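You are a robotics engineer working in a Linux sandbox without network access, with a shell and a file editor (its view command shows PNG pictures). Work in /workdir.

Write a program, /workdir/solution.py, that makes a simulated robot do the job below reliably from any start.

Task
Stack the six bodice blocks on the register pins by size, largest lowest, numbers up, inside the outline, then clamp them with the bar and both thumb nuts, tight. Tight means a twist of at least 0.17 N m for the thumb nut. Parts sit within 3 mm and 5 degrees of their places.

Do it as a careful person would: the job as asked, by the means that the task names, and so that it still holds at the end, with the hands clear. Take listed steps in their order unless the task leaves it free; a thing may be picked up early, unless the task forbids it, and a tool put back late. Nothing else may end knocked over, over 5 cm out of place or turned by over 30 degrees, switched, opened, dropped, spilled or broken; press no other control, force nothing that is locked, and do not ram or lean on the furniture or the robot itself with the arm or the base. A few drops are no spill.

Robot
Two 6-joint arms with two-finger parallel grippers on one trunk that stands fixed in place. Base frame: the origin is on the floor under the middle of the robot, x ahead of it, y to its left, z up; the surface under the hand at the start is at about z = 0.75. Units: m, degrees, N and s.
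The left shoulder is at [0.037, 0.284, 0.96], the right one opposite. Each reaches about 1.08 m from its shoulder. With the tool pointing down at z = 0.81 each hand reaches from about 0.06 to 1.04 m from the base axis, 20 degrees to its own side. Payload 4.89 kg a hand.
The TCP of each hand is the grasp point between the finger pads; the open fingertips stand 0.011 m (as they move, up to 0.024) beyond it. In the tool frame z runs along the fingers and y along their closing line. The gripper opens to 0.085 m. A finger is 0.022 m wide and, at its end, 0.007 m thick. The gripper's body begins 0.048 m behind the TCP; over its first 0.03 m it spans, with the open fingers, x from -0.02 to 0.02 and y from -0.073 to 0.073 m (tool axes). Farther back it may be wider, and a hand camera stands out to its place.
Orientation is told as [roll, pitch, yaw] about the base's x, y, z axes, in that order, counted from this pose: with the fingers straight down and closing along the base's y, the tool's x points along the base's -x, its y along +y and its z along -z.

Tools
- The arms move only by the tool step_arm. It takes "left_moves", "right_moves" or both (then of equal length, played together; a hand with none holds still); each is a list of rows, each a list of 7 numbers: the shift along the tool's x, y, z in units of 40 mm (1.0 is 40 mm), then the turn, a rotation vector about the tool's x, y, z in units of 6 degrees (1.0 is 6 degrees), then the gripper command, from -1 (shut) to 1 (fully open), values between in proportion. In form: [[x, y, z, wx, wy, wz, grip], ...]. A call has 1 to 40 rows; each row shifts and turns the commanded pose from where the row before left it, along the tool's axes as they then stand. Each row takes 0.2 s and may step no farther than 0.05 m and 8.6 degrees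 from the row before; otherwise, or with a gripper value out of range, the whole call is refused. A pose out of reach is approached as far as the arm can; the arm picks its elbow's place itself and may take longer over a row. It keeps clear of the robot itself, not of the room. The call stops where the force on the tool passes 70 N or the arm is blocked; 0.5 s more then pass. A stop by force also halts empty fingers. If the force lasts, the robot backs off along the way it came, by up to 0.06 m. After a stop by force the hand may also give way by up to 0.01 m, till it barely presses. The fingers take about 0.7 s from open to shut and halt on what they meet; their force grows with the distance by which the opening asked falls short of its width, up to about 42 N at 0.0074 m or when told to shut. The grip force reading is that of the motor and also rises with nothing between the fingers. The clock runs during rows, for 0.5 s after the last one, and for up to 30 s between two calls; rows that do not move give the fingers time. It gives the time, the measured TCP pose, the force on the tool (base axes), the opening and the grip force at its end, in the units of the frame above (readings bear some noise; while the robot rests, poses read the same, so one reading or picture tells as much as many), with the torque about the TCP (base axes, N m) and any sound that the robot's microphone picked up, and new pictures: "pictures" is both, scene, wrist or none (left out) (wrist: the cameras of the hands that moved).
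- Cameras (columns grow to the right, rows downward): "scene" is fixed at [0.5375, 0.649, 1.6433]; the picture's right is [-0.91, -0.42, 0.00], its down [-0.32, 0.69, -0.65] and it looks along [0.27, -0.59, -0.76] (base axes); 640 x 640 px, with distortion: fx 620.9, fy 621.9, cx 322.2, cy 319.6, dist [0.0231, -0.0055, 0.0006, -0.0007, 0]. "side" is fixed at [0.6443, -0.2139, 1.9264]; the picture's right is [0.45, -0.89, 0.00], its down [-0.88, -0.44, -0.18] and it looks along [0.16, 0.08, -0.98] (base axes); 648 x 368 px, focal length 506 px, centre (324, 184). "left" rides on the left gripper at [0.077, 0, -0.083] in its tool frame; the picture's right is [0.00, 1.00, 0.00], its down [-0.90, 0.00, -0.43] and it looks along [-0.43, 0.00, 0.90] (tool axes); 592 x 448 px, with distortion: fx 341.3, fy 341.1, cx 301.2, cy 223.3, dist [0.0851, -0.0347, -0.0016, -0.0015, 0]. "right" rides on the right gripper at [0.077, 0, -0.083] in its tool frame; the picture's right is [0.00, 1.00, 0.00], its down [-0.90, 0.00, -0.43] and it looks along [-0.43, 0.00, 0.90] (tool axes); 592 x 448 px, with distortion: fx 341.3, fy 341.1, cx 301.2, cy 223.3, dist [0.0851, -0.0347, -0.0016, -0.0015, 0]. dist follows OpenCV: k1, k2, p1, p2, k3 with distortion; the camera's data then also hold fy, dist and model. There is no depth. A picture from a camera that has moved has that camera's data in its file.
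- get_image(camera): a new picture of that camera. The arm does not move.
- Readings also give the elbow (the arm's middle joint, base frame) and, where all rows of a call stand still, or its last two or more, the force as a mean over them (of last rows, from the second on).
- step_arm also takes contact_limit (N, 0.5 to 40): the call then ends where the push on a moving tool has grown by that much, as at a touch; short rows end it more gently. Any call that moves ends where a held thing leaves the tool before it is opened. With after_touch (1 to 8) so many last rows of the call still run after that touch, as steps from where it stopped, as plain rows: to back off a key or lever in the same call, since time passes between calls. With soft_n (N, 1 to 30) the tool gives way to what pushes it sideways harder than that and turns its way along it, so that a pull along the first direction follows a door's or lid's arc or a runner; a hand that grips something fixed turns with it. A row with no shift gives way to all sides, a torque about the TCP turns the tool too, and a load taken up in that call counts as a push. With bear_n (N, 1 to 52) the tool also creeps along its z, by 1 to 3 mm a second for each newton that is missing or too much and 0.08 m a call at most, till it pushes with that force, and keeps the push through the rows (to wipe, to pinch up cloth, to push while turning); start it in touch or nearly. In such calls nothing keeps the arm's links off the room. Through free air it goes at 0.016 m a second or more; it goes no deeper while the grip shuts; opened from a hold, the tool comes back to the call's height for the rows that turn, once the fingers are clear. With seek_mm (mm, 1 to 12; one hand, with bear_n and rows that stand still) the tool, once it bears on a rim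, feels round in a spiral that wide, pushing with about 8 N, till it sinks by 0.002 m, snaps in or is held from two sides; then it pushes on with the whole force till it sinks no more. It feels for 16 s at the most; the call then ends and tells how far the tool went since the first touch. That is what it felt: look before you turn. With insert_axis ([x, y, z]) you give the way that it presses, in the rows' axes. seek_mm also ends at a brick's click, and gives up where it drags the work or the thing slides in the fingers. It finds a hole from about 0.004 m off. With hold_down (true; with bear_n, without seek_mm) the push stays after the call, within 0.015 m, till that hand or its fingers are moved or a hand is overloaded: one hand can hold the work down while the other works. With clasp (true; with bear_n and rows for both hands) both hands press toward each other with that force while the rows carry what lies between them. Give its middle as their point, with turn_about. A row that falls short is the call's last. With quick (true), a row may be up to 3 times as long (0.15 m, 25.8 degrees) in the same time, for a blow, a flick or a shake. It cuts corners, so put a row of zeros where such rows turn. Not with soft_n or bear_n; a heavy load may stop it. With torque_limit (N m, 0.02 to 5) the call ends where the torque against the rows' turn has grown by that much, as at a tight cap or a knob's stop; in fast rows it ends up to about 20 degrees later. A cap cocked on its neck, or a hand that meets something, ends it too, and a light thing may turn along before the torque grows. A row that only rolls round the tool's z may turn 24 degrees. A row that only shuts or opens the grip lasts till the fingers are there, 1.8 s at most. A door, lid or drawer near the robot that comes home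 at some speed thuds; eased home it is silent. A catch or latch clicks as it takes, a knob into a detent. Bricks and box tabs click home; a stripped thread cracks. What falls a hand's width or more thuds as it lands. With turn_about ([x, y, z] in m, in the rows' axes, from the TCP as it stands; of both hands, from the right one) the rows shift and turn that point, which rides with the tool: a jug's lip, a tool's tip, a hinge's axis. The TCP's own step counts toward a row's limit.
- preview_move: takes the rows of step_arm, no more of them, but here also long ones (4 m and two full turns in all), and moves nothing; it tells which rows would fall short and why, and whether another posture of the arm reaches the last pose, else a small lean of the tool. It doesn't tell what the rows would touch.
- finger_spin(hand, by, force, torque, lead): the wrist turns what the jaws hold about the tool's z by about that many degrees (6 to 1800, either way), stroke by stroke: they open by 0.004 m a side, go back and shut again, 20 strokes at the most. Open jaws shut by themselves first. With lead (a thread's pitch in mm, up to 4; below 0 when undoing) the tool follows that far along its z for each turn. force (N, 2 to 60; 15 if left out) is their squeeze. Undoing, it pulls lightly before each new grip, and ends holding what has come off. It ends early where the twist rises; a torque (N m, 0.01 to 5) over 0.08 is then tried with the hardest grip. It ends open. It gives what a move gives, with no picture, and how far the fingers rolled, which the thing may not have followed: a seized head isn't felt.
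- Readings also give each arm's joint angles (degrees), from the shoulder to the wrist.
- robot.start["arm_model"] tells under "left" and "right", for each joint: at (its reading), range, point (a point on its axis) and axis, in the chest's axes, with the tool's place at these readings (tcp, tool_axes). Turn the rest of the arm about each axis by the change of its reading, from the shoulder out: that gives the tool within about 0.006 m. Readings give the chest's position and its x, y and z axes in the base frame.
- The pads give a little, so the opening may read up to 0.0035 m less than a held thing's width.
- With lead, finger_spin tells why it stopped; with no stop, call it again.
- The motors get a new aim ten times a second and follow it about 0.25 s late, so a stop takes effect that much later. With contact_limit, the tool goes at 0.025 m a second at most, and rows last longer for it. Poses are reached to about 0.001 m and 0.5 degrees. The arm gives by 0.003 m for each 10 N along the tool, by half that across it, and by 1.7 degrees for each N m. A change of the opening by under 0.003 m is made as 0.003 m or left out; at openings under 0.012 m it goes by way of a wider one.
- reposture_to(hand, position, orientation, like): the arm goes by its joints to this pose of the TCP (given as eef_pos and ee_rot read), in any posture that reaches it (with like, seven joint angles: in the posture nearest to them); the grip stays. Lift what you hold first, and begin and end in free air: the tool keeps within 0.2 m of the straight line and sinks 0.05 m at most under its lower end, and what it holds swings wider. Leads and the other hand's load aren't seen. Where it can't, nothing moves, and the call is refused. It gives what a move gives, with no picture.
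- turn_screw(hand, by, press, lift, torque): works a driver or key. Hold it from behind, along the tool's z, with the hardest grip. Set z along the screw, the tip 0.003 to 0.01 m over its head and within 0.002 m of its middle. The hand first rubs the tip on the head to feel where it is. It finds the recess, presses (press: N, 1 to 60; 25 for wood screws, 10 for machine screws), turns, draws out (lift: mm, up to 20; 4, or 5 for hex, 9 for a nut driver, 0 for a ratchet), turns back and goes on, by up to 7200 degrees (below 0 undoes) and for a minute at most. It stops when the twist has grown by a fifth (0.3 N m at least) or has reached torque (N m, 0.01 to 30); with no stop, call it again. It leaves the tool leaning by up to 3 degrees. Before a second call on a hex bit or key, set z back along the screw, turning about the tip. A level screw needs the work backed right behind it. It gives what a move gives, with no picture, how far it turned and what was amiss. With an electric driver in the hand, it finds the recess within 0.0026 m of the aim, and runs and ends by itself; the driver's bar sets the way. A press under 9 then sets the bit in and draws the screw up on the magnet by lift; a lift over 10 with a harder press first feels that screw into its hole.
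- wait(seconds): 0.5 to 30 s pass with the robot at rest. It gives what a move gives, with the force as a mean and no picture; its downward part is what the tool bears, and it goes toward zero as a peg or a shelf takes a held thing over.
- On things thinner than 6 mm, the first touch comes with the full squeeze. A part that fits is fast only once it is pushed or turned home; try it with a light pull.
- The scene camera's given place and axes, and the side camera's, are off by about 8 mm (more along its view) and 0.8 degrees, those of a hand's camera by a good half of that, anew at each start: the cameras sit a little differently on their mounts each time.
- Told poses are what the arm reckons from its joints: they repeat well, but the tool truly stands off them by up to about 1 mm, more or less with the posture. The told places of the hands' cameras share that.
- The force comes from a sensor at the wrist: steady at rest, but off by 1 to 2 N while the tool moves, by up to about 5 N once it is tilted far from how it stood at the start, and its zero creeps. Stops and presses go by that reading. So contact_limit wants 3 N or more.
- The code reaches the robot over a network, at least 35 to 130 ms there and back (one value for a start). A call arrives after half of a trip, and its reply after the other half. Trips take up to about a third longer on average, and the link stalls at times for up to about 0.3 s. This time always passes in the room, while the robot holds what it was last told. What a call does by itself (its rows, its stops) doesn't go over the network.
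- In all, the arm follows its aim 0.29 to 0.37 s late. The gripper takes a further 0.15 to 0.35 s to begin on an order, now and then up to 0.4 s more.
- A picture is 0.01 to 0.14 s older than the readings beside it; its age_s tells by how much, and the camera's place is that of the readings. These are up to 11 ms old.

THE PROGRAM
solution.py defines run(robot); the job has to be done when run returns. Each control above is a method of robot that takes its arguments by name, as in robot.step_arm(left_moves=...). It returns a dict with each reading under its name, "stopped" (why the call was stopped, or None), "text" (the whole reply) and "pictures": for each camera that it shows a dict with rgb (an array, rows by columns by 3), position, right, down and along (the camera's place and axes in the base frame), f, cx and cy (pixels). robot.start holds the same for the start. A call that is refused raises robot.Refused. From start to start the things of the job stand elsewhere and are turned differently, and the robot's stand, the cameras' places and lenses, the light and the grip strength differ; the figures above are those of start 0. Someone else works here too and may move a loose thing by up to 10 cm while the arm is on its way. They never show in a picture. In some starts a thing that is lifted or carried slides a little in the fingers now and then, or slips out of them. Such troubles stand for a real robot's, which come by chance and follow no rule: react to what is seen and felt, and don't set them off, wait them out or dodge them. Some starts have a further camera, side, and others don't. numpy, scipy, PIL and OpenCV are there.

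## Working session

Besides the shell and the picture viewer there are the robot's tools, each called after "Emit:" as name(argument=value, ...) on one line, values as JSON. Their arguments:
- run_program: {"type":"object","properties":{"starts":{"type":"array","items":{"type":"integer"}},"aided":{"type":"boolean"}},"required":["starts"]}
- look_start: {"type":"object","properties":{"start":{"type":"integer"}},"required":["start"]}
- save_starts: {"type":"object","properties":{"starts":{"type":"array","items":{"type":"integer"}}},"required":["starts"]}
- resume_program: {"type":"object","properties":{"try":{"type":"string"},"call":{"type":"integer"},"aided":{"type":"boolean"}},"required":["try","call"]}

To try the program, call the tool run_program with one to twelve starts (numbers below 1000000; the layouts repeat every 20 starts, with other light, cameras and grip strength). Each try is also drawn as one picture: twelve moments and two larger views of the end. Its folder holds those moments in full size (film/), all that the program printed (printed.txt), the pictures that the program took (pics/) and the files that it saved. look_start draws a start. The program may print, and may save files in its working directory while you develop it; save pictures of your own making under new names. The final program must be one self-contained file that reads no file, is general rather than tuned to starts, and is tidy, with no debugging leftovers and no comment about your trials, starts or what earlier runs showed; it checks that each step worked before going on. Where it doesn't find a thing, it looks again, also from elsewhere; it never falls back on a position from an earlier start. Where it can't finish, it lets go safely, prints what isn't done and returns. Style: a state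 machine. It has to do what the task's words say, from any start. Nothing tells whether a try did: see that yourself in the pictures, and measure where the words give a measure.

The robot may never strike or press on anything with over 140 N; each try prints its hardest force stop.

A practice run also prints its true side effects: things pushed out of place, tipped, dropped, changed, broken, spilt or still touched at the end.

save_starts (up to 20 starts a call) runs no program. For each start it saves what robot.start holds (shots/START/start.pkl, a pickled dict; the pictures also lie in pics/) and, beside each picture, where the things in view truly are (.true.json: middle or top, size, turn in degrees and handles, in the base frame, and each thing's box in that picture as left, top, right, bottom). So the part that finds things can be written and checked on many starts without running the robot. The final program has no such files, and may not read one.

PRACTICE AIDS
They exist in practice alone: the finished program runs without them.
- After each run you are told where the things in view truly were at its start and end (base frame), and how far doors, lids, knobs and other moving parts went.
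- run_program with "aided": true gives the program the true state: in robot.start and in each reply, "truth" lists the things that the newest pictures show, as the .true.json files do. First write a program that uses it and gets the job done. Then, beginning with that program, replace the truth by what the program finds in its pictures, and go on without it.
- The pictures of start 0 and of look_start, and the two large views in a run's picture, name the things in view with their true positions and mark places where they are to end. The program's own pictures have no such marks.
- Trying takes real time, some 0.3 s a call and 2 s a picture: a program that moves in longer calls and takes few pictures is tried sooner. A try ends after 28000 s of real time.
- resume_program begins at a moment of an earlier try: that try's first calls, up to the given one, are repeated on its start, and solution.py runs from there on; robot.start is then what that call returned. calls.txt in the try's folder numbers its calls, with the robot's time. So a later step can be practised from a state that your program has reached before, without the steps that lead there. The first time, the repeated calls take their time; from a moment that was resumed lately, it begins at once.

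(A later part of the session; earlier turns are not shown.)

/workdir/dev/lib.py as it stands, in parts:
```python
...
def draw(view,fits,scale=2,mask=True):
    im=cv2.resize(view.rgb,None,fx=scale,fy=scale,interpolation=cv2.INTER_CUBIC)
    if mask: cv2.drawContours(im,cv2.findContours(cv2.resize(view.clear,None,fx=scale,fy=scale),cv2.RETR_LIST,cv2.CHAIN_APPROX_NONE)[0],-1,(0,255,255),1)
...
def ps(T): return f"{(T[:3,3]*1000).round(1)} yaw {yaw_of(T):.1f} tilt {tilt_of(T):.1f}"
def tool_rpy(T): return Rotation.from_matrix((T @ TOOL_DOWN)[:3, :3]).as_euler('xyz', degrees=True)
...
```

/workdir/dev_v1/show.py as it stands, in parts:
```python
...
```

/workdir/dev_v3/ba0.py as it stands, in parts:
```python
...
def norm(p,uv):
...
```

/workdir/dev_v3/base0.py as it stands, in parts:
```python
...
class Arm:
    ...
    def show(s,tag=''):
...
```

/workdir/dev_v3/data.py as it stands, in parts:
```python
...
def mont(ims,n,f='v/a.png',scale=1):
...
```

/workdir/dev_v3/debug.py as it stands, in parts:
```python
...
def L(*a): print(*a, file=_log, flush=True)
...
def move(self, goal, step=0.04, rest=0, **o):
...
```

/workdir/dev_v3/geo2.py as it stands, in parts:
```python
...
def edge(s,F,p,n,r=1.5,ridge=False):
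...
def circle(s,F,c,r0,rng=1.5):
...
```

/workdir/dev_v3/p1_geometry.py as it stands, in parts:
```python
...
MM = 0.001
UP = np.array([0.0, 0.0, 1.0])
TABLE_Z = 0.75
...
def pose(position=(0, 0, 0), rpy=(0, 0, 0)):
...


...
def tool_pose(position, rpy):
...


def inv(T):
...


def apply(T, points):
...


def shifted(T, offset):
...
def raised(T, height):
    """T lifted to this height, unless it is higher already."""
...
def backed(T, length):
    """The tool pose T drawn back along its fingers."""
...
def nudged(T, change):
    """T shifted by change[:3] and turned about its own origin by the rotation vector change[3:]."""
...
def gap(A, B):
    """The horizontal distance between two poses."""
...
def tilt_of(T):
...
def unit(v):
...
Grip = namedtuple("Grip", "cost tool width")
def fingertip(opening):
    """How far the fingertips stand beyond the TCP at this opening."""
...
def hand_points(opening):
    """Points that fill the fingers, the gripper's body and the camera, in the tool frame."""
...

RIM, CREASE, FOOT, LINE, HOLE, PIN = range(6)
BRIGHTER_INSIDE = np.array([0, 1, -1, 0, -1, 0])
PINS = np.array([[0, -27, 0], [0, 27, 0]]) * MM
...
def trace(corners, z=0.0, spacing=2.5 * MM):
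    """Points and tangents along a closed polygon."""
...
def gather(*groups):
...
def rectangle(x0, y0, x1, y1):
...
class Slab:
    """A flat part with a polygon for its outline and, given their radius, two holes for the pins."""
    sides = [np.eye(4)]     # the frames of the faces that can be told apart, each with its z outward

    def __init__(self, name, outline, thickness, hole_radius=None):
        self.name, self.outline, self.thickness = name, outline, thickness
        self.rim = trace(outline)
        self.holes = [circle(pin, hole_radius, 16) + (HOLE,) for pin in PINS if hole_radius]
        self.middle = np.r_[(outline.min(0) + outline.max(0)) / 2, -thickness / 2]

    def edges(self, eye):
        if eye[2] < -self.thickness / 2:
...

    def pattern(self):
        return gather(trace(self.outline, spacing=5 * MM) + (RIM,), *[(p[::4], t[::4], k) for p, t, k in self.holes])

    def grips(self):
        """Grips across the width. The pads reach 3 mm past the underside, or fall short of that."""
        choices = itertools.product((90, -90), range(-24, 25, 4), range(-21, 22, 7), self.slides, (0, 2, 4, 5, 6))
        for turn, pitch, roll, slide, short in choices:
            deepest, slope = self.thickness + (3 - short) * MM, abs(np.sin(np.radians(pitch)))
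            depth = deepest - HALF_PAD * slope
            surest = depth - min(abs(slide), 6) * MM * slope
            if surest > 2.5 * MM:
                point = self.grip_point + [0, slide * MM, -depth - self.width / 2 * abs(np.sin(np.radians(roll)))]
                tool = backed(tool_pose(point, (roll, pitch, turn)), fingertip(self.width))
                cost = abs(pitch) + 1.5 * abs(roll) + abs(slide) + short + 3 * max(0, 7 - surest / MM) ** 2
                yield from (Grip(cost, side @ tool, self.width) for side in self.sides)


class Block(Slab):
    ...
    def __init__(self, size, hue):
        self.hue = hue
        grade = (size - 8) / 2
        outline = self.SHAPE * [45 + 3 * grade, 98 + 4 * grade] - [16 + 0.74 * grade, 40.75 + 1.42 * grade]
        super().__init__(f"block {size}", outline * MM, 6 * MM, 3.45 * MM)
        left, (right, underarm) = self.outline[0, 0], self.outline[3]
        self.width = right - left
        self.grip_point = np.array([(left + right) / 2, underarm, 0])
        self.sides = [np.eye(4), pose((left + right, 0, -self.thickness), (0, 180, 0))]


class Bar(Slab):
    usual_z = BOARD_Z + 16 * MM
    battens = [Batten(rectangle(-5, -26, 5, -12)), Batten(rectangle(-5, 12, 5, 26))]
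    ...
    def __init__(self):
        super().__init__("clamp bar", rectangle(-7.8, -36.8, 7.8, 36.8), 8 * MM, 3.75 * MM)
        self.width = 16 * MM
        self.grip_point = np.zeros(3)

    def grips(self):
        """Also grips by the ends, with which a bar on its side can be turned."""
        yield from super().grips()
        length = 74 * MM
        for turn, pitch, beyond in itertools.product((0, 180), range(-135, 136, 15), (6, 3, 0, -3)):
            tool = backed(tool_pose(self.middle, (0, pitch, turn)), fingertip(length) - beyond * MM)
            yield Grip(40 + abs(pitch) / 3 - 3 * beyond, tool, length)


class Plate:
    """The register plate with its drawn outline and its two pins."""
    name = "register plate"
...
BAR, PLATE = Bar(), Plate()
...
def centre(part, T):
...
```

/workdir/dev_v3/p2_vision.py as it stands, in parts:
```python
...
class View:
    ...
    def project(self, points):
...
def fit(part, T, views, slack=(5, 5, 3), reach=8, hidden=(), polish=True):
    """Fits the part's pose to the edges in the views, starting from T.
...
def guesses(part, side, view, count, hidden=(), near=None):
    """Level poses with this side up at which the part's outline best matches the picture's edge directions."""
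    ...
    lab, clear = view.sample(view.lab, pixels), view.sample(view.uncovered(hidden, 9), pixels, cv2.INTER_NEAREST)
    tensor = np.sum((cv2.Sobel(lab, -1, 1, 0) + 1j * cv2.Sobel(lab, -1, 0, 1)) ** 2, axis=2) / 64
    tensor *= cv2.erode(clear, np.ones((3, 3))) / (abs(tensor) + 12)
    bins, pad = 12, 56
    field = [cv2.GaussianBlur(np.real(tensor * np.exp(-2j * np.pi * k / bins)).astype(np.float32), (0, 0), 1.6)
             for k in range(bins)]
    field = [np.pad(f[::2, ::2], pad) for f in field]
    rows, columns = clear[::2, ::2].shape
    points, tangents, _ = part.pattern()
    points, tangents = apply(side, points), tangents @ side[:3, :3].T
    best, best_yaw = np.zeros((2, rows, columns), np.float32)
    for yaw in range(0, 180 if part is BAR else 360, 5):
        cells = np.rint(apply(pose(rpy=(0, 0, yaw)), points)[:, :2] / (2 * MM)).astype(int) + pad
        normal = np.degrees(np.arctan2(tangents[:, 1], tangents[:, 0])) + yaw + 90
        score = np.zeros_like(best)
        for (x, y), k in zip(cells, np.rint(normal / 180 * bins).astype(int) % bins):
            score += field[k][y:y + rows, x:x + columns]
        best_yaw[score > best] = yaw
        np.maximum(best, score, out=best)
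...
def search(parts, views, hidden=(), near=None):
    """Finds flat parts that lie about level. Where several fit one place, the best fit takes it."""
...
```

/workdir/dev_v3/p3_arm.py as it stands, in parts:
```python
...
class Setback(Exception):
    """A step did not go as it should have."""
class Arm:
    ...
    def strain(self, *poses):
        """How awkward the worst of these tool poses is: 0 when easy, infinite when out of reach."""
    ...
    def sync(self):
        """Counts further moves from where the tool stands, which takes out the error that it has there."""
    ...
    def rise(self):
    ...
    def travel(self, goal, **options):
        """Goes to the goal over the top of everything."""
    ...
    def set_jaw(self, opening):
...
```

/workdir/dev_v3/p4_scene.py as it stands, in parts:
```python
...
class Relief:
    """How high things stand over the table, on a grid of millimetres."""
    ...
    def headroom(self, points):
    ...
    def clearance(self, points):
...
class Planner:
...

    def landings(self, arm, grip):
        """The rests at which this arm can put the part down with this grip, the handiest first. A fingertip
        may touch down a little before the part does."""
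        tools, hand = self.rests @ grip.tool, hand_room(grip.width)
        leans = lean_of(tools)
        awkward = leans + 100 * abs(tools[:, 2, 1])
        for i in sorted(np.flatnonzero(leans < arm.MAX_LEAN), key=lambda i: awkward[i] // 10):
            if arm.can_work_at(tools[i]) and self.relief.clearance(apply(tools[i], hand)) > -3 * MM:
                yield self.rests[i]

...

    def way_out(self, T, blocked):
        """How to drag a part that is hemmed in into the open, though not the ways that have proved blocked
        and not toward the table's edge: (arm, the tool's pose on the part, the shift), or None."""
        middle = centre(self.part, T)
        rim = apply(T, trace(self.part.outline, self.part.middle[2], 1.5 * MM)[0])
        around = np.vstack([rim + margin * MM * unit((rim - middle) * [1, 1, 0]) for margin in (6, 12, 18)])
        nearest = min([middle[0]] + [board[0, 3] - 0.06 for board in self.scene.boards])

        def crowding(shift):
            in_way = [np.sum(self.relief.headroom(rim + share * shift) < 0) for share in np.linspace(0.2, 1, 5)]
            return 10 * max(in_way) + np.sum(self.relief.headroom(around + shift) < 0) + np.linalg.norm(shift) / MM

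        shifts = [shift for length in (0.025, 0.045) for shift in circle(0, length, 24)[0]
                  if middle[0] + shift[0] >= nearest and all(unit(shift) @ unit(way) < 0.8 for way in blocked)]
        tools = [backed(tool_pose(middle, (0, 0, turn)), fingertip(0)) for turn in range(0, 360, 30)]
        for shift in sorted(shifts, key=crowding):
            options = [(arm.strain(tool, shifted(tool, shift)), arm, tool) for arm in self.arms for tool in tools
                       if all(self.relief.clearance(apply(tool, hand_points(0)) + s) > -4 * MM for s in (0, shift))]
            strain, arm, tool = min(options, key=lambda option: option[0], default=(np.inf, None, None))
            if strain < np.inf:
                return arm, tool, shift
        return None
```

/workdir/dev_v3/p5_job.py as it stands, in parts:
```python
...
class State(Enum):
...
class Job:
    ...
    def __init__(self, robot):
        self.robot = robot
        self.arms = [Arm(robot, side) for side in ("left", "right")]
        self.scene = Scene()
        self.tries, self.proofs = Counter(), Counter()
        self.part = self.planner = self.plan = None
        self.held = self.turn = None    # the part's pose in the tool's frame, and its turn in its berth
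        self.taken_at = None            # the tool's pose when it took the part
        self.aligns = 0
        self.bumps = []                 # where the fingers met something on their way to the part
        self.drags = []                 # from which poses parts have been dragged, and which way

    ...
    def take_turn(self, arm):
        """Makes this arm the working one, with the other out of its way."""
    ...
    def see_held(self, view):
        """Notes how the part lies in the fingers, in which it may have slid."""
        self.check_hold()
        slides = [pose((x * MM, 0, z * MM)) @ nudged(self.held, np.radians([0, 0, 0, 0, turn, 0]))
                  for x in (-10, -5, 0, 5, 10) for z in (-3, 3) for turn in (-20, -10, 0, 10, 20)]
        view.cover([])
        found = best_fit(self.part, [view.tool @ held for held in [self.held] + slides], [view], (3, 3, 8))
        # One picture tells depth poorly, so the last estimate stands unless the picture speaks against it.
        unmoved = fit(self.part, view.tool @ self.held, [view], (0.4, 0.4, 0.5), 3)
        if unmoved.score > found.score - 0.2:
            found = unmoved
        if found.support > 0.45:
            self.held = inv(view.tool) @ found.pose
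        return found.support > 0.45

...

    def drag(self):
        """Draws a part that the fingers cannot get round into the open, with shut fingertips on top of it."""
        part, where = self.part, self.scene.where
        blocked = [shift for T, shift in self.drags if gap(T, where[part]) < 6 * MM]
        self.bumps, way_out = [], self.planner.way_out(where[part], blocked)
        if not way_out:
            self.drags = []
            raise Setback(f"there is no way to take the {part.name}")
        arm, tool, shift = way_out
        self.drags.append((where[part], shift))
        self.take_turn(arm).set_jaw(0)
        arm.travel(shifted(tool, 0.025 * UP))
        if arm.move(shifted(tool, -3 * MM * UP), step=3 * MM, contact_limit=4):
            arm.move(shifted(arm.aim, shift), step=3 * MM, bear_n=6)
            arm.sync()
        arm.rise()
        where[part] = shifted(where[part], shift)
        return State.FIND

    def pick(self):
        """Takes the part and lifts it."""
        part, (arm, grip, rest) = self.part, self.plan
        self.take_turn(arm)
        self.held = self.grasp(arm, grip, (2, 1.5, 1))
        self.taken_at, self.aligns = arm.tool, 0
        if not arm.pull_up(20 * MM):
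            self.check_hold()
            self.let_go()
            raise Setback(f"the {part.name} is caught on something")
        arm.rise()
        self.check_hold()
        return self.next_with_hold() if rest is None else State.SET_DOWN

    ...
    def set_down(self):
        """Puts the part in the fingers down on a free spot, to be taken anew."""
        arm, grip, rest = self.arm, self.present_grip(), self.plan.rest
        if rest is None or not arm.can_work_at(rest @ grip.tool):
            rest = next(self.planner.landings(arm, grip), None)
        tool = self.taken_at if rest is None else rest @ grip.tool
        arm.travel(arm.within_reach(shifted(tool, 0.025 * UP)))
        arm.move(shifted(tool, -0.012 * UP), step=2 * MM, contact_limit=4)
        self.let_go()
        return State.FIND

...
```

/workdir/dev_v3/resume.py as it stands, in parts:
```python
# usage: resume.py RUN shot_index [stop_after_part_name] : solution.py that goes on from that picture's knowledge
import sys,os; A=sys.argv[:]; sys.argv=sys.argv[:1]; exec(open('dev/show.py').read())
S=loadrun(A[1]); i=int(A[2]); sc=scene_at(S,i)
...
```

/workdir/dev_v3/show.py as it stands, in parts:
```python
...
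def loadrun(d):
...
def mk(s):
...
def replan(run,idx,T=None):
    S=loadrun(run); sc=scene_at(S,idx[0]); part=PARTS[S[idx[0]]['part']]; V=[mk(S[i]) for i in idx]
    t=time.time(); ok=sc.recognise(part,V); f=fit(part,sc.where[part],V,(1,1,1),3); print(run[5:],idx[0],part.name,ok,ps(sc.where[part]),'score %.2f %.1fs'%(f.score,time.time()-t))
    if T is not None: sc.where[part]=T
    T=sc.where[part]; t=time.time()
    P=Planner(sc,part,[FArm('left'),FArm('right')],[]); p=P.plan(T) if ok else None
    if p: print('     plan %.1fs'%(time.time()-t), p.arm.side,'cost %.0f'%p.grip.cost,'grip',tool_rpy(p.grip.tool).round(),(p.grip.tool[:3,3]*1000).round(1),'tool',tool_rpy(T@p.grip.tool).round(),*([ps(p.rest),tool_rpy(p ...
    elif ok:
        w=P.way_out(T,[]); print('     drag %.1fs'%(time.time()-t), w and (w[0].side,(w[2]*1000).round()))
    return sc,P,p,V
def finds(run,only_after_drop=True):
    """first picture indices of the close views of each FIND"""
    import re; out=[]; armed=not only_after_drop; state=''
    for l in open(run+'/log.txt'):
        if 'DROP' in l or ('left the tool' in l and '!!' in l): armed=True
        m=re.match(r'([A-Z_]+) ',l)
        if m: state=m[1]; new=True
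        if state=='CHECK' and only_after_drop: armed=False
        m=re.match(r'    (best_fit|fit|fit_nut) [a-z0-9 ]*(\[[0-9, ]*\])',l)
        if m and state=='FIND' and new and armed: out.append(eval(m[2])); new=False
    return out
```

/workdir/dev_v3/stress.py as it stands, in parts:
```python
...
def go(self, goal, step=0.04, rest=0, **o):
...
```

View /workdir/v/a.png

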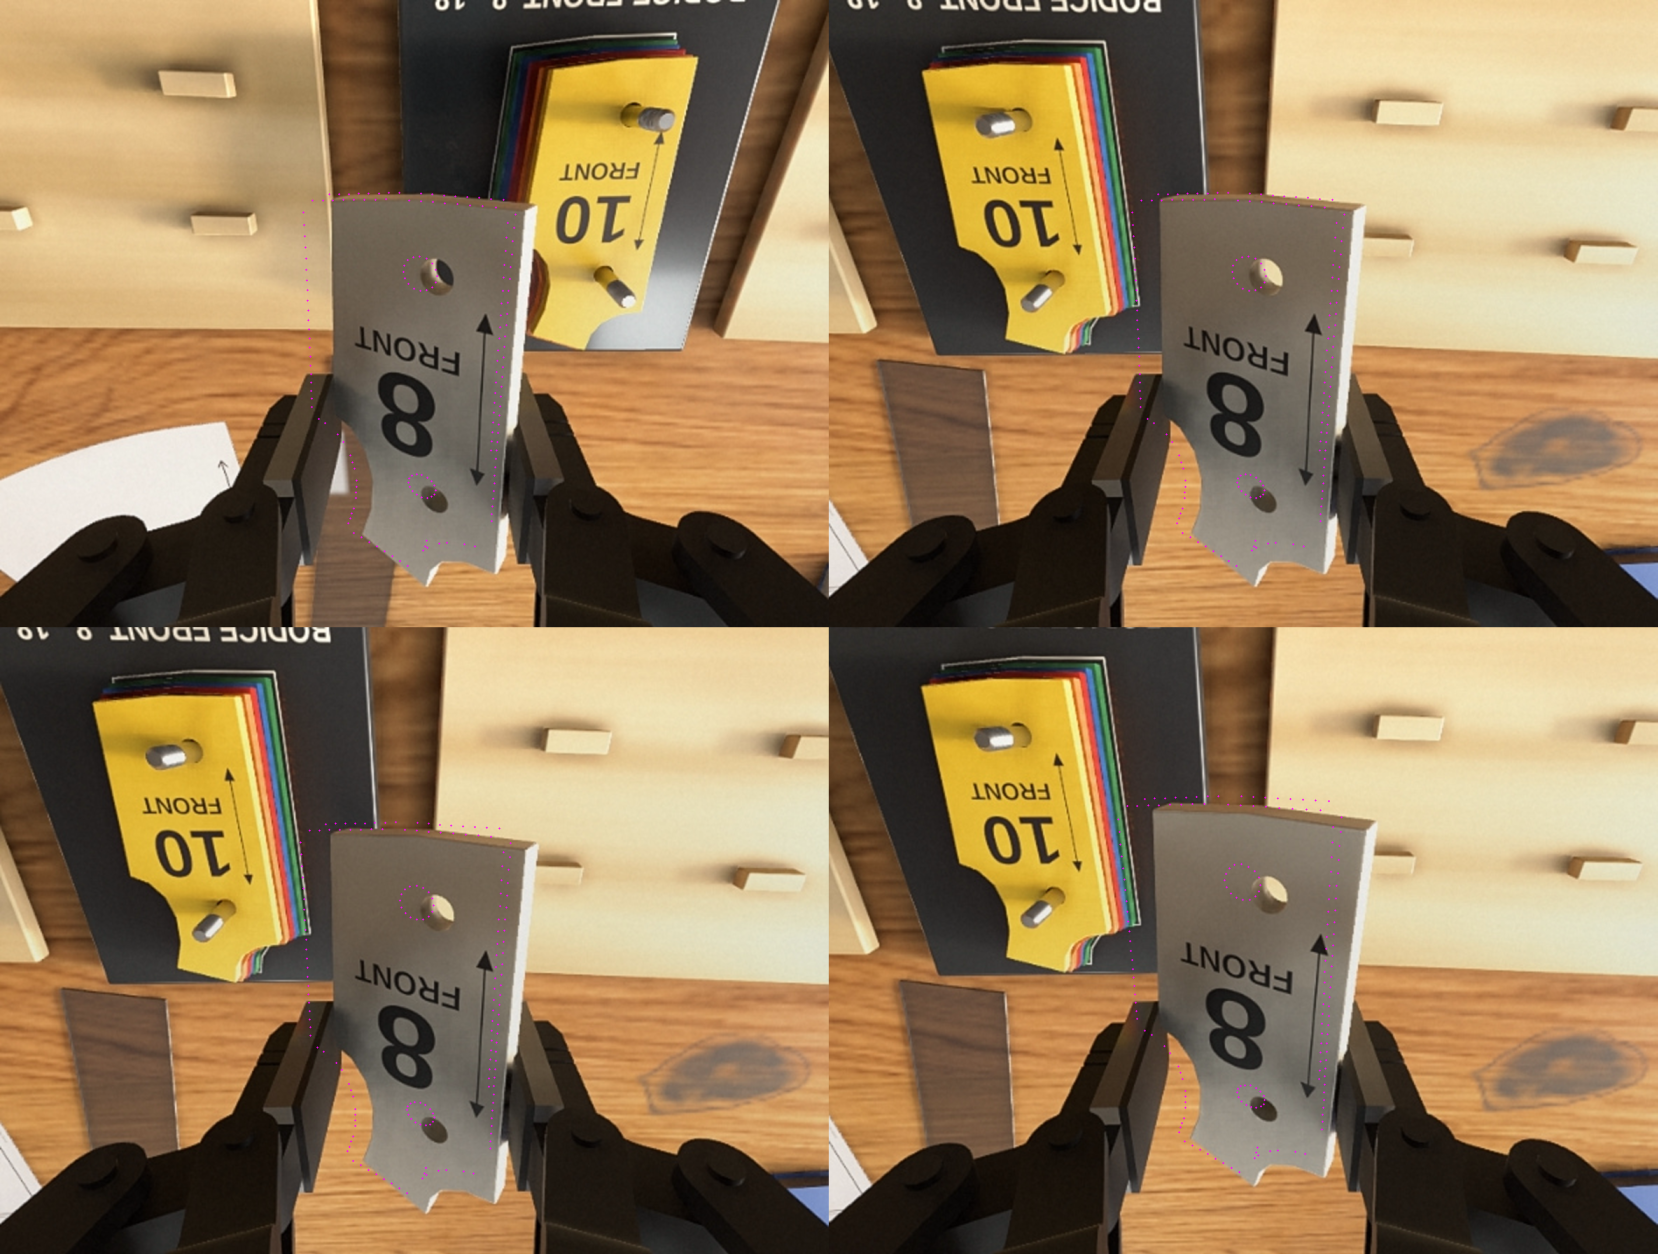

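```bash
cd /workdir && python3 - <<'E'
import re
def sub(f,a,b):
    s=open(f).read(); assert s.count(a)==1,(f,a,s.count(a)); open(f,'w').write(s.replace(a,b))
g='dev/p1_geometry.py'
sub(g,'''                tool = backed(tool_pose(point, (roll, pitch, turn)), fingertip(self.width))
                cost =''','''                tool = backed(tool_pose(point, (roll, pitch, turn)), fingertip(self.width))
                tool = tool @ pose(apply(inv(tool), self.middle) * [0, 1, 0]) if roll else tool
                cost =''')
sub(g,'''        self.grip_point = np.zeros(3)

''','''        self.grip_point = np.zeros(3)
        self.flank = Slab("flank", rectangle(-4, -36.8, 4, 36.8), 15.6 * MM)

    def edges(self, eye):
        """Seen from its narrow side, the bar is told by its ends instead of its holes."""
        if abs(eye[0]) < 1.5 * abs(eye[2]):
            return super().edges(eye)
        frame = pose((7.8 * MM, 0, -self.thickness / 2), (0, 90, 0))
        points, tangents, kinds = self.flank.edges(apply(inv(frame), eye))
        kinds = np.where((abs(tangents[:, 0]) > 0.5) & (kinds != FOOT), END, kinds)
        return apply(frame, points), tangents @ frame[:3, :3].T, kinds

''')
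sub(g,'''RIM, CREASE, FOOT, LINE, HOLE, PIN = range(6)
BRIGHTER_INSIDE = np.array([0, 1, -1, 0, -1, 0])''','''RIM, CREASE, FOOT, LINE, HOLE, PIN, END = range(7)
BRIGHTER_INSIDE = np.array([0, 1, -1, 0, -1, 0, 0])''')
E
cat > /tmp/t.py <<'E'
import sys; sys.argv=sys.argv[:1]; exec(open('dev/show.py').read())
for run in ('runs/028_start218','runs/027_start202'):
    S=loadrun(run)
    for idx in [i for i in finds(run) if S[i[0]]['part']=='clamp bar'][:7]:
        replan(run,idx)
E
python3 /tmp/t.py
```

```text
028_start218 246 clamp bar False [806.2  78.9 775. ] yaw 91.3 tilt 0.0 score 0.13 3.9s
028_start218 261 clamp bar False [806.2  78.9 775. ] yaw 91.3 tilt 0.0 score 0.11 3.9s
028_start218 276 clamp bar False [806.2  78.9 775. ] yaw 91.3 tilt 0.0 score 0.13 3.9s
028_start218 291 clamp bar False [806.2  78.9 775. ] yaw 91.3 tilt 0.0 score 0.12 3.8s
028_start218 306 clamp bar False [806.2  78.9 775. ] yaw 91.3 tilt 0.0 score 0.14 3.8s
028_start218 321 clamp bar True [719.5 113.1 759.4] yaw -17.4 tilt 84.2 score 0.61 3.7s
     drag 0.7s None
028_start218 336 clamp bar False [806.2  78.9 775. ] yaw 91.3 tilt 0.0 score 0.13 3.9s
027_start202 136 clamp bar False [736.1  62.5 775. ] yaw 69.6 tilt 0.0 score 0.12 3.9s
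027_start202 151 clamp bar True [746.6 170.2 758.1] yaw 91.3 tilt 6.0 score 0.65 1.8s
     plan 0.0s left cost 54 grip [  0.  15. 180.] [-4.6  0.  13.1] tool [  0.  21. -89.]
027_start202 166 clamp bar True [746.6 170.4 757.8] yaw 91.4 tilt 1.4 score 0.63 1.7s
     plan 0.0s left cost 54 grip [  0.  15. 180.] [-4.6  0.  13.1] tool [  1.  14. -88.]
027_start202 181 clamp bar True [746.8 170.1 758.1] yaw 91.1 tilt 4.7 score 0.66 1.9s
     plan 0.0s left cost 54 grip [  0.  15. 180.] [-4.6  0.  13.1] tool [  0.  20. -89.]
027_start202 196 clamp bar True [746.5 170.2 758.3] yaw 91.2 tilt 6.0 score 0.64 1.9s
     plan 0.0s left cost 54 grip [  0.  15. 180.] [-4.6  0.  13.1] tool [  0.  21. -89.]
027_start202 211 clamp bar True [746.3 170.7 758.5] yaw 91.0 tilt 2.4 score 0.65 0.4s
     plan 0.0s left cost 54 grip [  0.  15. 180.] [-4.6  0.  13.1] tool [  0.  13. -89.]
027_start202 226 clamp bar True [746.6 170.1 758. ] yaw 91.2 tilt 1.0 score 0.69 1.7s
     plan 0.0s left cost 54 grip [  0.  15. 180.] [-4.6  0.  13.1] tool [  0.  16. -89.]
```

```bash
cd /workdir && cat > /tmp/t.py <<'E'
import sys; sys.argv=sys.argv[:1]; exec(open('dev/show.py').read())
S=loadrun('runs/028_start218'); ims=[]
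T=pose((0.804,0.061,0.758),(0,90,92))@pose(-BAR.middle)
for i0 in (246,261,321):
    V=[mk(S[i]) for i in range(i0,i0+3)]
    f=fit(BAR,T,V,(5,5,10)); print(ps(f.pose),centre(BAR,f.pose),f.support,f.holes,f.worst,f.score)
    print([apply(inv(f.pose),v.eye).round(2) for v in V])
    if i0==321: f=fit(BAR,pose((.7195,.1131,.7594),(0,84.2,-17.4)),V); print(ps(f.pose),f.score)
    if i0!=261:
      for v in V:
        im=draw(v,[(BAR,f.pose)],4,False); x,y=(v.project(centre(BAR,f.pose))*4).astype(int); ims.append(np.pad(im,((300,300),(300,300),(0,0)))[y:y+600,x:x+600])
    for v in V:
        print('   guesses',[ps(g) for g in guesses(BAR,np.eye(4),v,3,(),np.array([.806,.079,.775]))])
mont(ims,3,scale=0.8)
E
python3 /tmp/t.py
```

```text
[802.7  66.3 759.2] yaw 96.7 tilt 83.6 [0.8029183  0.06229723 0.75875707] 0.5810614283952352 0.47623552876329583 0.381613719731523 0.5496136585056534
[array([-0.21,  0.05,  0.14]), array([-0.22,  0.1 , -0.01]), array([-0.18,  0.15,  0.09])]
   guesses ['[800.9  63.  775. ] yaw 90.0 tilt 0.0', '[812.9 211.  775. ] yaw 90.0 tilt 0.0', '[780.9 159.  775. ] yaw 90.0 tilt 0.0']
   guesses ['[811. 207. 775.] yaw 90.0 tilt 0.0', '[797. 207. 775.] yaw 90.0 tilt 0.0', '[775. 207. 775.] yaw 90.0 tilt 0.0']
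   guesses ['[796.2  59.  775. ] yaw 90.0 tilt 0.0', '[800.2 209.  775. ] yaw 90.0 tilt 0.0', '[814.2 209.  775. ] yaw 90.0 tilt 0.0']
[803.3  65.5 759.4] yaw 85.2 tilt 86.3 [0.80350332 0.06155686 0.75912757] 0.5195219016891666 0.8790472955839476 0.4572756339877566 0.6273795198576009
[array([-0.2 ,  0.14,  0.06]), array([-0.22,  0.06, -0.09]), array([-0.19,  0.15, -0.04])]
   guesses ['[799.2  57.  775. ] yaw 85.0 tilt 0.0', '[753.2 155.  775. ] yaw 0.0 tilt 0.0', '[785.2  57.  775. ] yaw 90.0 tilt 0.0']
   guesses ['[802.   46.2 775. ] yaw 90.0 tilt 0.0', '[776.  144.2 775. ] yaw 85.0 tilt 0.0', '[710.  206.2 775. ] yaw 85.0 tilt 0.0']
   guesses ['[756.7 205.  775. ] yaw 90.0 tilt 0.0', '[798.7  47.  775. ] yaw 90.0 tilt 0.0', '[742.7 205.  775. ] yaw 90.0 tilt 0.0']
[802.7  65.9 760.8] yaw 91.5 tilt 78.9 [0.80292136 0.06199438 0.75999797] 0.6040048220868999 0.8854726766408912 0.3818075905361789 0.6884451784530973
[array([-0.19,  0.14,  0.08]), array([-0.23,  0.06, -0.06]), array([-0.19,  0.15, -0.01])]
[720.1 114.  759.1] yaw -10.9 tilt 84.2 0.31986055042551564
   guesses ['[798.6  57.  775. ] yaw 85.0 tilt 0.0', '[698.6 109.  775. ] yaw 0.0 tilt 0.0', '[752.6 155.  775. ] yaw 0.0 tilt 0.0']
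   guesses ['[802.   46.6 775. ] yaw 90.0 tilt 0.0', '[778.  142.6 775. ] yaw 85.0 tilt 0.0', '[710.  206.6 775. ] yaw 85.0 tilt 0.0']
   guesses ['[749.7 205.  775. ] yaw 90.0 tilt 0.0', '[721.7 109.  775. ] yaw 0.0 tilt 0.0', '[799.7  47.  775. ] yaw 90.0 tilt 0.0']
```

View /workdir/v/a.png

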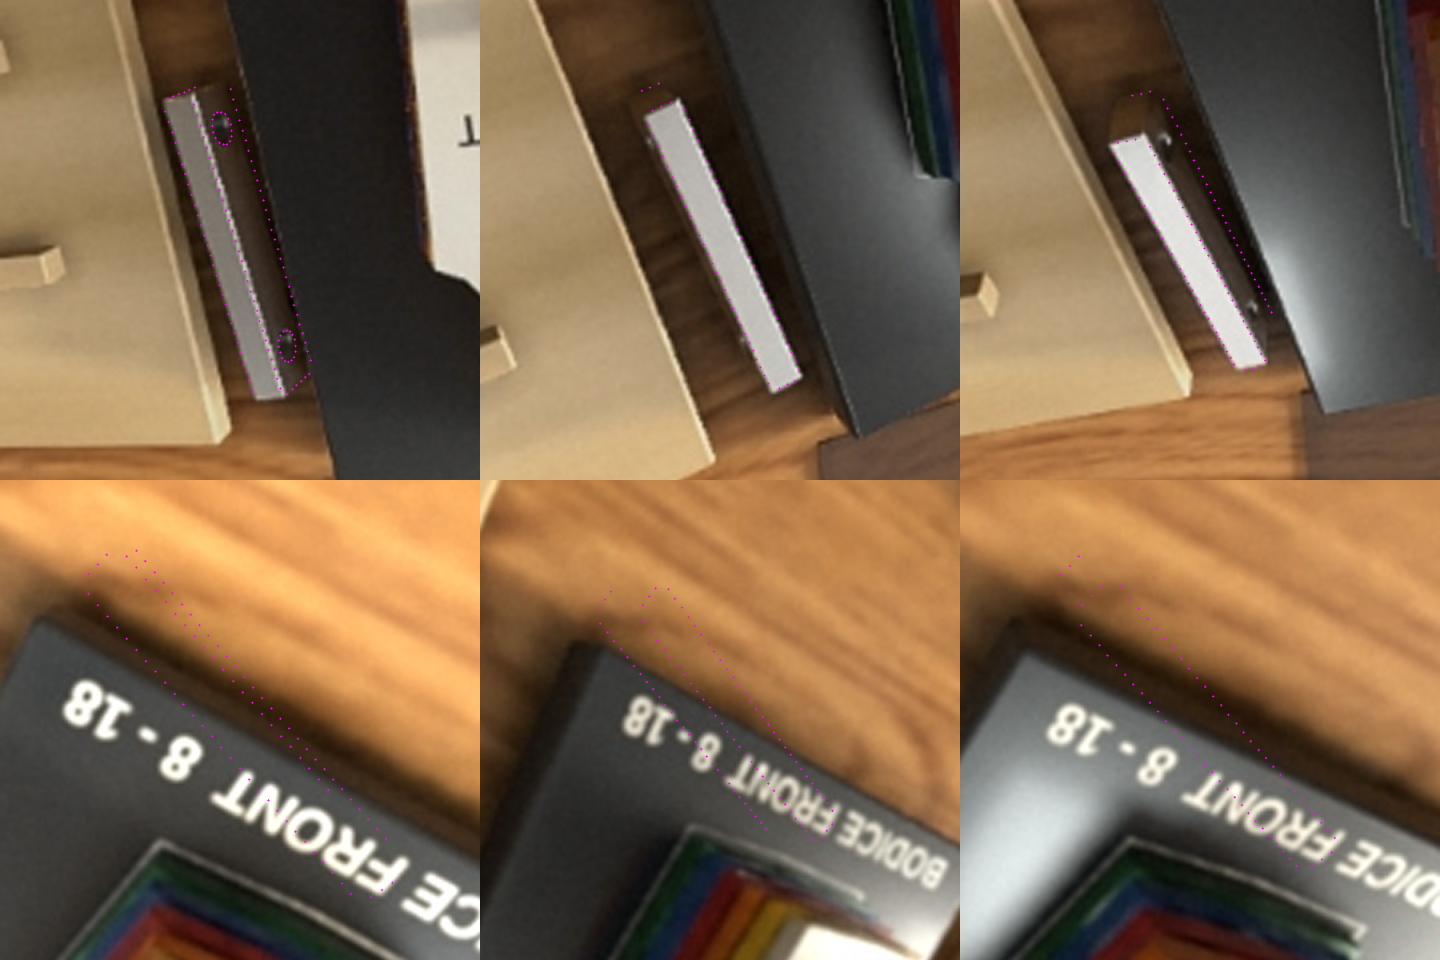

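```bash
cd /workdir && cat > /tmp/ed.py <<'E'
def sub(f,a,b):
    f='dev/'+{'g':'p1_geometry','v':'p2_vision','a':'p3_arm','s':'p4_scene','j':'p5_job'}.get(f,f)+'.py'
    s=open(f).read(); assert s.count(a)==1,(f,a,s.count(a)); open(f,'w').write(s.replace(a,b))
E
python3 - <<'E'
exec(open('/tmp/ed.py').read())
sub('g','''        self.flank = Slab("flank", rectangle(-4, -36.8, 4, 36.8), 15.6 * MM)

    def edges(self, eye):
        """Seen from its narrow side, the bar is told by its ends instead of its holes."""
        if abs(eye[0]) < 1.5 * abs(eye[2]):
            return super().edges(eye)
        frame = pose((7.8 * MM, 0, -self.thickness / 2), (0, 90, 0))
        points, tangents, kinds = self.flank.edges(apply(inv(frame), eye))
        kinds = np.where((abs(tangents[:, 0]) > 0.5) & (kinds != FOOT), END, kinds)
        return apply(frame, points), tangents @ frame[:3, :3].T, kinds
''','''        self.flank = trace(rectangle(-4, -36.8, 4, 36.8))
        self.sides = [np.eye(4), pose((-4 * MM, 0, -7.8 * MM), (0, -90, 0))]

    def edges(self, eye):
        """Standing on a flank, the bar shows only the other one: its faces mirror what is around."""
        if abs(eye[0]) < 1.2 * abs(eye[2]):
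            return super().edges(eye)
        points, tangents = self.flank
        frame = pose(rpy=(0, 0, 180 * (eye[0] < 0))) @ inv(self.sides[1])
        return apply(frame, points), tangents @ frame[:3, :3].T, np.where(abs(tangents[:, 0]) > 0.5, END, RIM)

    def pattern(self, side):
        return super().pattern(side) if side is self.sides[0] else self.flank
''')
sub('g','''    def pattern(self):
        return gather(trace(self.outline, spacing=5 * MM) + (RIM,), *[(p[::4], t[::4], k) for p, t, k in self.holes])
''','''    def pattern(self, side):
        points, tangents, _ = gather(trace(self.outline, spacing=5 * MM) + (RIM,),
                                     *[(p[::4], t[::4], k) for p, t, k in self.holes])
        return apply(side, points), tangents @ side[:3, :3].T
''')
sub('g','''    def pattern(self):
        return gather(trace(self.outline, spacing=12 * MM) + (RIM,), trace(self.DRAWING, spacing=7 * MM) + (LINE,))
''','''    def pattern(self, _side):
        return gather(trace(self.outline, spacing=12 * MM) + (RIM,), trace(self.DRAWING, spacing=7 * MM) + (LINE,))[:2]
''')
sub('g','''                yield from (Grip(cost, side @ tool, self.width) for side in self.sides)
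''','''                yield Grip(cost, tool, self.width)
''')
sub('g','''        self.sides = [np.eye(4), pose((left + right, 0, -self.thickness), (0, 180, 0))]
''','''        self.sides = [np.eye(4), pose((left + right, 0, -self.thickness), (0, 180, 0))]

    def grips(self):
        return [grip._replace(tool=side @ grip.tool) for grip in super().grips() for side in self.sides]
''')
sub('g','''    sides = [np.eye(4)]     # the frames of the faces that can be told apart, each with its z outward
''','''    sides = [np.eye(4)]     # its poses with each of the faces up that can be told apart
''')
sub('v','''    points, tangents, _ = part.pattern()
    points, tangents = apply(side, points), tangents @ side[:3, :3].T
''','''    points, tangents = part.pattern(side)
''')
E
cat > /tmp/t.py <<'E'
import sys; sys.argv=sys.argv[:1]; exec(open('dev/show.py').read())
print(apply(BAR.sides[1],np.array([[7.8,0,-4],[7.8,0,0],[-7.8,0,-8]])*MM)*1000)
def best_side(V,near):
    fits=[]
    for v in V:
        for T in guesses(BAR,BAR.sides[1],v,2,(),near):
            sight=(v.eye-T[:3,3])/(v.eye[2]-T[2,3])
            fits+=[fit(BAR,shifted(T,r*MM*sight),V,(8,8,10)) for r in (-15,0,15,30)]
    fits.sort(key=lambda f:-f.score); out=[]
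    for f in fits:
        if all(np.linalg.norm(centre(BAR,f.pose)-centre(BAR,g.pose))>0.02 for g in out): out.append(f)
    return [f"{(centre(BAR,f.pose)*1000).round()} t{tilt_of(f.pose):.0f} {f.score:.2f}/{f.support:.2f}/{f.worst:.2f}" for f in out[:2]]
for run in ('runs/028_start218','runs/027_start202','runs/028_start207','runs/028_start215','runs/027_start205','runs/027_start214'):
    S=loadrun(run)
    for idx in [i for i in finds(run,False) if S[i[0]]['part']=='clamp bar'][:6]:
        print(run[5:],idx[0],best_side([mk(S[i]) for i in idx],S[idx[0]]['where']['clamp bar'][:3,3]))
E
python3 /tmp/t.py
```

```text
[[  0.    0.   -0. ]
 [ -4.    0.    0. ]
 [  4.    0.  -15.6]]
028_start218 241 ['[681. 330. 752.] t91 0.50/0.62/0.54', '[653. 455. 760.] t90 0.48/0.66/0.55']
028_start218 246 ['[803.  61. 758.] t88 0.92/0.94/0.89', '[805. 168. 753.] t93 0.51/0.51/0.32']
028_start218 261 ['[804.  62. 759.] t100 0.83/0.81/0.61', '[778. 121. 786.] t90 0.48/0.56/0.43']
028_start218 276 ['[803.  61. 758.] t88 0.94/0.95/0.89', '[788. 172. 771.] t109 0.57/0.52/0.23']
028_start218 291 ['[803.  62. 759.] t98 0.85/0.81/0.59', '[781. 121. 768.] t88 0.51/0.58/0.43']
028_start218 306 ['[803.  61. 758.] t87 0.97/0.97/0.94', '[800.  75. 781.] t94 0.51/0.57/0.34']
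027_start202 131 ['[735. 107. 765.] t95 0.60/0.67/0.56', '[699. 129. 784.] t87 0.47/0.52/0.15']
027_start202 136 ['[715. 114. 801.] t98 0.56/0.60/0.44', '[742. 109. 759.] t97 0.52/0.63/0.20']
027_start202 151 ['[721. 104. 769.] t95 0.68/0.74/0.41', '[755.  98. 751.] t88 0.57/0.66/0.31']
027_start202 166 ['[746. 182. 751.] t90 0.57/0.62/0.59', '[718. 116. 777.] t98 0.52/0.57/0.45']
027_start202 181 ['[737. 104. 769.] t97 0.60/0.74/0.42', '[751.  99. 753.] t89 0.56/0.67/0.27']
027_start202 196 ['[742. 104. 769.] t97 0.61/0.74/0.39', '[757.  99. 752.] t89 0.52/0.65/0.27']
028_start207 183 ['[577. 275. 753.] t85 0.62/0.69/0.62', '[549. 224. 750.] t76 0.48/0.65/0.54']
028_start207 188 ['[678.  69. 794.] t89 0.48/0.58/0.41', '[704. 118. 756.] t92 0.47/0.43/0.31']
028_start215 142 ['[816. 255. 766.] t82 0.74/0.75/0.73', '[826. 239. 751.] t83 0.63/0.68/0.48']
028_start215 147 ['[781. 212. 764.] t106 0.58/0.68/0.54', '[802. 210. 764.] t104 0.53/0.67/0.50']
027_start205 174 ['[719. 277. 779.] t73 0.63/0.71/0.49', '[700. 291. 795.] t87 0.51/0.55/0.10']
027_start205 179 ['[739. 273. 795.] t103 0.57/0.71/0.39', '[729. 223. 781.] t101 0.44/0.45/0.28']
```

```bash
cd /workdir && python3 - <<'E'
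exec(open('/tmp/ed.py').read())
sub('g','''RIM, CREASE, FOOT, LINE, HOLE, PIN, END = range(7)
BRIGHTER_INSIDE = np.array([0, 1, -1, 0, -1, 0, 0])''','''RIM, CREASE, FOOT, LINE, HOLE, PIN = range(6)
BRIGHTER_INSIDE = np.array([0, 1, -1, 0, -1, 0])''')
sub('g','''        return apply(frame, points), tangents @ frame[:3, :3].T, np.where(abs(tangents[:, 0]) > 0.5, END, RIM)
''','''        return gather((apply(frame, points), tangents @ frame[:3, :3].T, RIM))
''')
s=open('dev/p4_scene.py').read(); i=s.index('    def way_out(self')
s=s[:i]+'''    def strokes(self, T, shift):
        """The strokes of shut fingers that push the part at T by this shift: (the tool's start, its end)."""
        middle, way = centre(self.part, T), unit(shift)
        body = Relief(middle, [(self.part, T)])
        for turn in np.degrees(np.arctan2(way[1], way[0])) + np.arange(0, 360, 90):
            tool = backed(tool_pose([*middle[:2], TABLE_Z], (0, 0, turn)), fingertip(0))
            hand = apply(tool, hand_points(0)) + 0.1 * MM * UP
            touch = -way * next(back for back in np.arange(0, 0.1, MM) if body.clearance(hand - back * way) > 0)
            start, end = touch - 6 * MM * way, touch + shift
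            lift = UP * (1.5 * MM - min(self.relief.clearance(hand + s) for s in np.linspace(start, end, 12)))
            if body.clearance(hand + lift + touch + 8 * MM * way) < -2.5 * MM:
                yield shifted(tool, start + lift), shifted(tool, end + lift)

    def way_out(self, T, blocked):
        """How to push a part that is hemmed in into the open, though not the ways that have proved blocked
        and not toward the table's edge: (arm, the tool's start, its end, the part's shift), or None."""
        middle = centre(self.part, T)
        rim = apply(T, trace(self.part.outline, self.part.middle[2], 1.5 * MM)[0])
        around = np.vstack([rim + margin * MM * unit((rim - middle) * [1, 1, 0]) for margin in (6, 12, 18)])
        nearest = min([middle[0]] + [board[0, 3] - 0.06 for board in self.scene.boards])

        def crowding(shift):
            in_way = [np.sum(self.relief.headroom(rim + share * shift) < 0) for share in np.linspace(0.2, 1, 5)]
            return 10 * max(in_way) + np.sum(self.relief.headroom(around + shift) < 0) + np.linalg.norm(shift) / MM

        shifts = [shift for length in (0.025, 0.045) for shift in circle(0, length, 36)[0]
                  if middle[0] + shift[0] >= nearest and all(unit(shift) @ unit(way) < 0.9 for way in blocked)]
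        for shift in sorted(shifts, key=crowding):
            options = [(arm.strain(*stroke), arm, *stroke) for stroke in self.strokes(T, shift) for arm in self.arms]
            strain, *push = min(options, key=lambda option: option[0], default=[np.inf])
            if strain < np.inf:
                return *push, shift
        return None
'''
open('dev/p4_scene.py','w').write(s)
s=open('dev/p5_job.py').read(); i=s.index('    def drag(self)'); k=s.index('    def pick(self)')
s=s[:i]+'''    def push(self):
        """Pushes a part that the fingers cannot get round into the open, with shut fingers at its edge."""
        part, where = self.part, self.scene.where
        blocked = [shift for T, shift in self.pushes if gap(T, where[part]) < 6 * MM]
        self.bumps, way_out = [], self.planner.way_out(where[part], blocked)
        if not way_out:
            self.pushes = []
            raise Setback(f"there is no way to take the {part.name}")
        arm, start, end, shift = way_out
        self.pushes.append((where[part], shift))
        self.take_turn(arm).set_jaw(0)
        arm.travel(shifted(start, 0.035 * UP), rest=1)
        arm.sync()
        if arm.move(start, step=3 * MM, contact_limit=4):
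            arm.go(shifted(arm.aim, 2 * MM * UP))
        if not arm.move(raised(end, arm.aim[2, 3]), step=3 * MM, contact_limit=5):
            where[part] = shifted(where[part], shift)
        arm.move(shifted(arm.aim, -3 * MM * unit(shift)), step=3 * MM, contact_limit=5)
        arm.rise()
        return State.FIND

'''+s[k:]
s=s.replace('DRAG','PUSH').replace('''        self.drags = []                 # from which poses parts have been dragged, and which way''','''        self.pushes = []                # from which poses parts have been pushed, and which way''')
open('dev/p5_job.py','w').write(s)
sub('j','''                  for x in (-10, -5, 0, 5, 10) for z in (-3, 3) for turn in (-20, -10, 0, 10, 20)]
''','''                  for x in (-10, -5, 0, 5, 10) for z in (-3, 3) for turn in (-20, -10, 0, 10, 20)]
        slides += [pose((0, y * MM, 0)) @ nudged(self.held, np.radians([0, 0, 0, turn, 0, 0]))
                   for y in (-3, 0, 3) for turn in (-20, -10, 0, 10, 20)]
''')
sub('s','''    def landings(self, arm, grip):
        """The rests at which this arm can put the part down with this grip, the handiest first. A fingertip
        may touch down a little before the part does."""''','''    def landings(self, arm, grip, fall=3 * MM):
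        """The rests at which this arm can put the part down with this grip, the handiest first. A fingertip
        may touch down before the part does, which then falls that far."""''')
sub('s','''self.relief.clearance(apply(tools[i], hand)) > -3 * MM:''','''self.relief.clearance(apply(tools[i], hand)) > -fall:''')
sub('j','''            rest = next(self.planner.landings(arm, grip), None)
''','''            rests = (rest for fall in (3, 12) for rest in self.planner.landings(arm, grip, fall * MM))
            rest = next(rests, None)
''')
sub('debug',"'drag'","'push'")
sub('show',"w and (w[0].side,(w[2]*1000).round()))","w and (w[0].side,(w[1][:3,3]*1000).round(),tool_rpy(w[1]).round(),(w[3]*1000).round()))")
E
cat > /tmp/t.py <<'E'
import sys; sys.argv=sys.argv[:1]; exec(open('dev/show.py').read())
import re
for run in sorted(glob.glob('runs/028_*')+glob.glob('runs/027_*')):
    S=loadrun(run); L=open(run+'/log.txt').read().split('\n'); seen={}
    for n,l in enumerate(L):
        if l.startswith('DRAG'):
            k=n-1
            while not re.match(r'    (best_fit|fit_nut)',L[k]): k-=1
            idx=eval(re.search(r'\[[0-9, ]*\]',L[k])[0]); p=S[idx[0]]['part']; seen[p]=seen.get(p,0)+1
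            if seen[p] in (1,4): replan(run,idx)
replan('runs/028_start218',[246,247,248]);replan('runs/028_start218',[261,262,263])
E
python3 /tmp/t.py
```

```text
027_start200 31 block 18 True [841.9 193.4 770.1] yaw -89.9 tilt 20.9 score 0.74 4.8s
     drag 0.3s ('left', array([775., 185., 784.]), array([0., 0., 0.]), array([45.,  0.,  0.]))
027_start200 107 block 10 True [855.4 154.6 771.8] yaw -101.8 tilt 0.5 score 0.77 4.3s
     drag 0.6s ('left', array([920., 113., 791.]), array([  0.,   0., -30.]), array([-22.,  13.,   0.]))
027_start205 31 block 18 True [755.6 329.2 769.4] yaw -86.7 tilt 8.4 score 0.73 3.8s
     drag 0.1s ('left', array([826., 353., 784.]), array([ 0.,  0., 30.]), array([-22., -13.,   0.]))
027_start205 49 block 16 True [759.2 175.4 772.1] yaw -83.7 tilt 26.8 score 0.62 0.7s
     drag 0.2s ('right', array([698., 143., 784.]), array([ 0.,  0., 20.]), array([23.,  9.,  0.]))
027_start205 82 block 14 True [753.9 310.9 772. ] yaw -100.6 tilt 0.5 score 0.73 3.9s
     drag 0.6s ('left', array([823., 266., 791.]), array([  0.,   0., -30.]), array([-22.,  13.,   0.]))
027_start214 76 block 14 True [915.7 123.9 772.2] yaw 73.7 tilt 0.2 score 0.77 4.0s
     drag 1.1s ('left', array([836., 148., 791.]), array([  0.,   0., -10.]), array([44., -8.,  0.]))
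027_start214 91 block 14 True [899.3 100.6 764.2] yaw 71.9 tilt 14.8 score 0.72 4.1s
     plan 0.0s left cost 2 grip [  0.   0. -90.] [ 8.7 16.4 13. ] tool [ 14.   3. -17.]
028_start207 145 block 8 True [708.7  21.6 771.4] yaw -85.2 tilt 34.2 score 0.71 0.7s
     drag 0.3s ('right', array([650.,   7., 784.]), array([ 0.,  0., 10.]), array([44.,  8.,  0.]))
028_start207 154 block 8 True [725.8  18.5 769.8] yaw -89.3 tilt 28.6 score 0.72 3.9s
     drag 0.1s ('right', array([677., -19., 784.]), array([ 0.,  0., 30.]), array([39., 22.,  0.]))
028_start207 204 first thumb nut True [552.3 143.2 750.4] yaw -180.0 tilt 179.7 score 0.82 2.6s
     drag 1.0s ('left', array([524., 138., 775.]), array([ 0.,  0., 10.]), array([25.,  4.,  0.]))
028_start207 216 first thumb nut True [580.6 141.9 750.6] yaw -180.0 tilt 179.2 score 0.81 2.5s
     drag 0.8s ('left', array([581., 166., 775.]), array([ 0.,  0., -0.]), array([ -0., -25.,   0.]))
028_start209 31 block 18 True [784.8 315.5 768.4] yaw -91.8 tilt 21.6 score 0.74 3.9s
     drag 0.1s ('left', array([717., 318., 791.]), array([  0.,   0., -10.]), array([44., -8.,  0.]))
028_start209 84 block 12 True [754.8 -33.  765.1] yaw -77.4 tilt 0.2 score 0.77 3.6s
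     drag 0.4s ('right', array([831., -15., 784.]), array([ 0.,  0., 20.]), array([-42., -15.,   0.]))
028_start209 93 block 12 True [755.  -33.3 765. ] yaw -77.3 tilt 0.2 score 0.81 3.3s
     drag 0.2s ('right', array([832., -15., 784.]), array([ 0.,  0., 20.]), array([-42., -15.,   0.]))
028_start215 129 block 8 True [811.9 175.  772.7] yaw 77.9 tilt 0.2 score 0.70 3.4s
     drag 0.8s ('left', array([739., 195., 791.]), array([  0.,   0., -10.]), array([44., -8.,  0.]))
028_start215 164 first thumb nut True [795.3 160.3 766.9] yaw -176.7 tilt 50.1 score 0.76 2.3s
     drag 0.1s ('left', array([832., 160., 776.]), array([ 0.,  0., -0.]), array([-25.,   0.,   0.]))
028_start218 46 block 16 True [812.1  79.6 775.2] yaw -87.4 tilt 27.6 score 0.60 0.6s
     drag 0.1s ('right', array([750.,  46., 784.]), array([ 0.,  0., 20.]), array([23.,  9.,  0.]))
028_start218 114 block 8 True [807.9  70.3 770.5] yaw -86.6 tilt 30.0 score 0.64 3.5s
     drag 0.1s ('right', array([752.,  43., 784.]), array([ 0.,  0., 20.]), array([23.,  9.,  0.]))
028_start218 183 block 8 True [847.8  67.  767.9] yaw -88.0 tilt 28.1 score 0.68 3.7s
     drag 0.1s ('left', array([820.,  20., 784.]), array([ 0.,  0., 50.]), array([16., 19.,  0.]))
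028_start218 246 clamp bar True [803.6  57.1 758.2] yaw 88.3 tilt 87.6 score 0.66 2.8s
     drag 0.2s ('left', array([853.,  43., 784.]), array([  0.,   0., -20.]), array([-23.,   9.,   0.]))
028_start218 261 clamp bar False [806.2  78.9 775. ] yaw 91.3 tilt 0.0 score 0.11 4.8s
```

```bash
cd /workdir && grep -n -m3 -A2 'DROP first' runs/028_start207/log.txt | cut -c1-100; grep -n 'FIND first' runs/028_start207/log.txt | head -3; python3 dev/resume.py runs/028_start209 84 "block 8" && python3 -m py_compile solution.py
```

```text
372:  DROP first thumb nut #546 leg 1 row 0 at [631.  50. 885.] w 0.0
373-  !! Setback('dropped on purpose')
374-RECOVER first thumb nut #546 t1284
364:FIND first thumb nut #530 t1241
375:FIND first thumb nut #547 t1286
381:FIND first thumb nut #561 t1331
1798 solution.py
```

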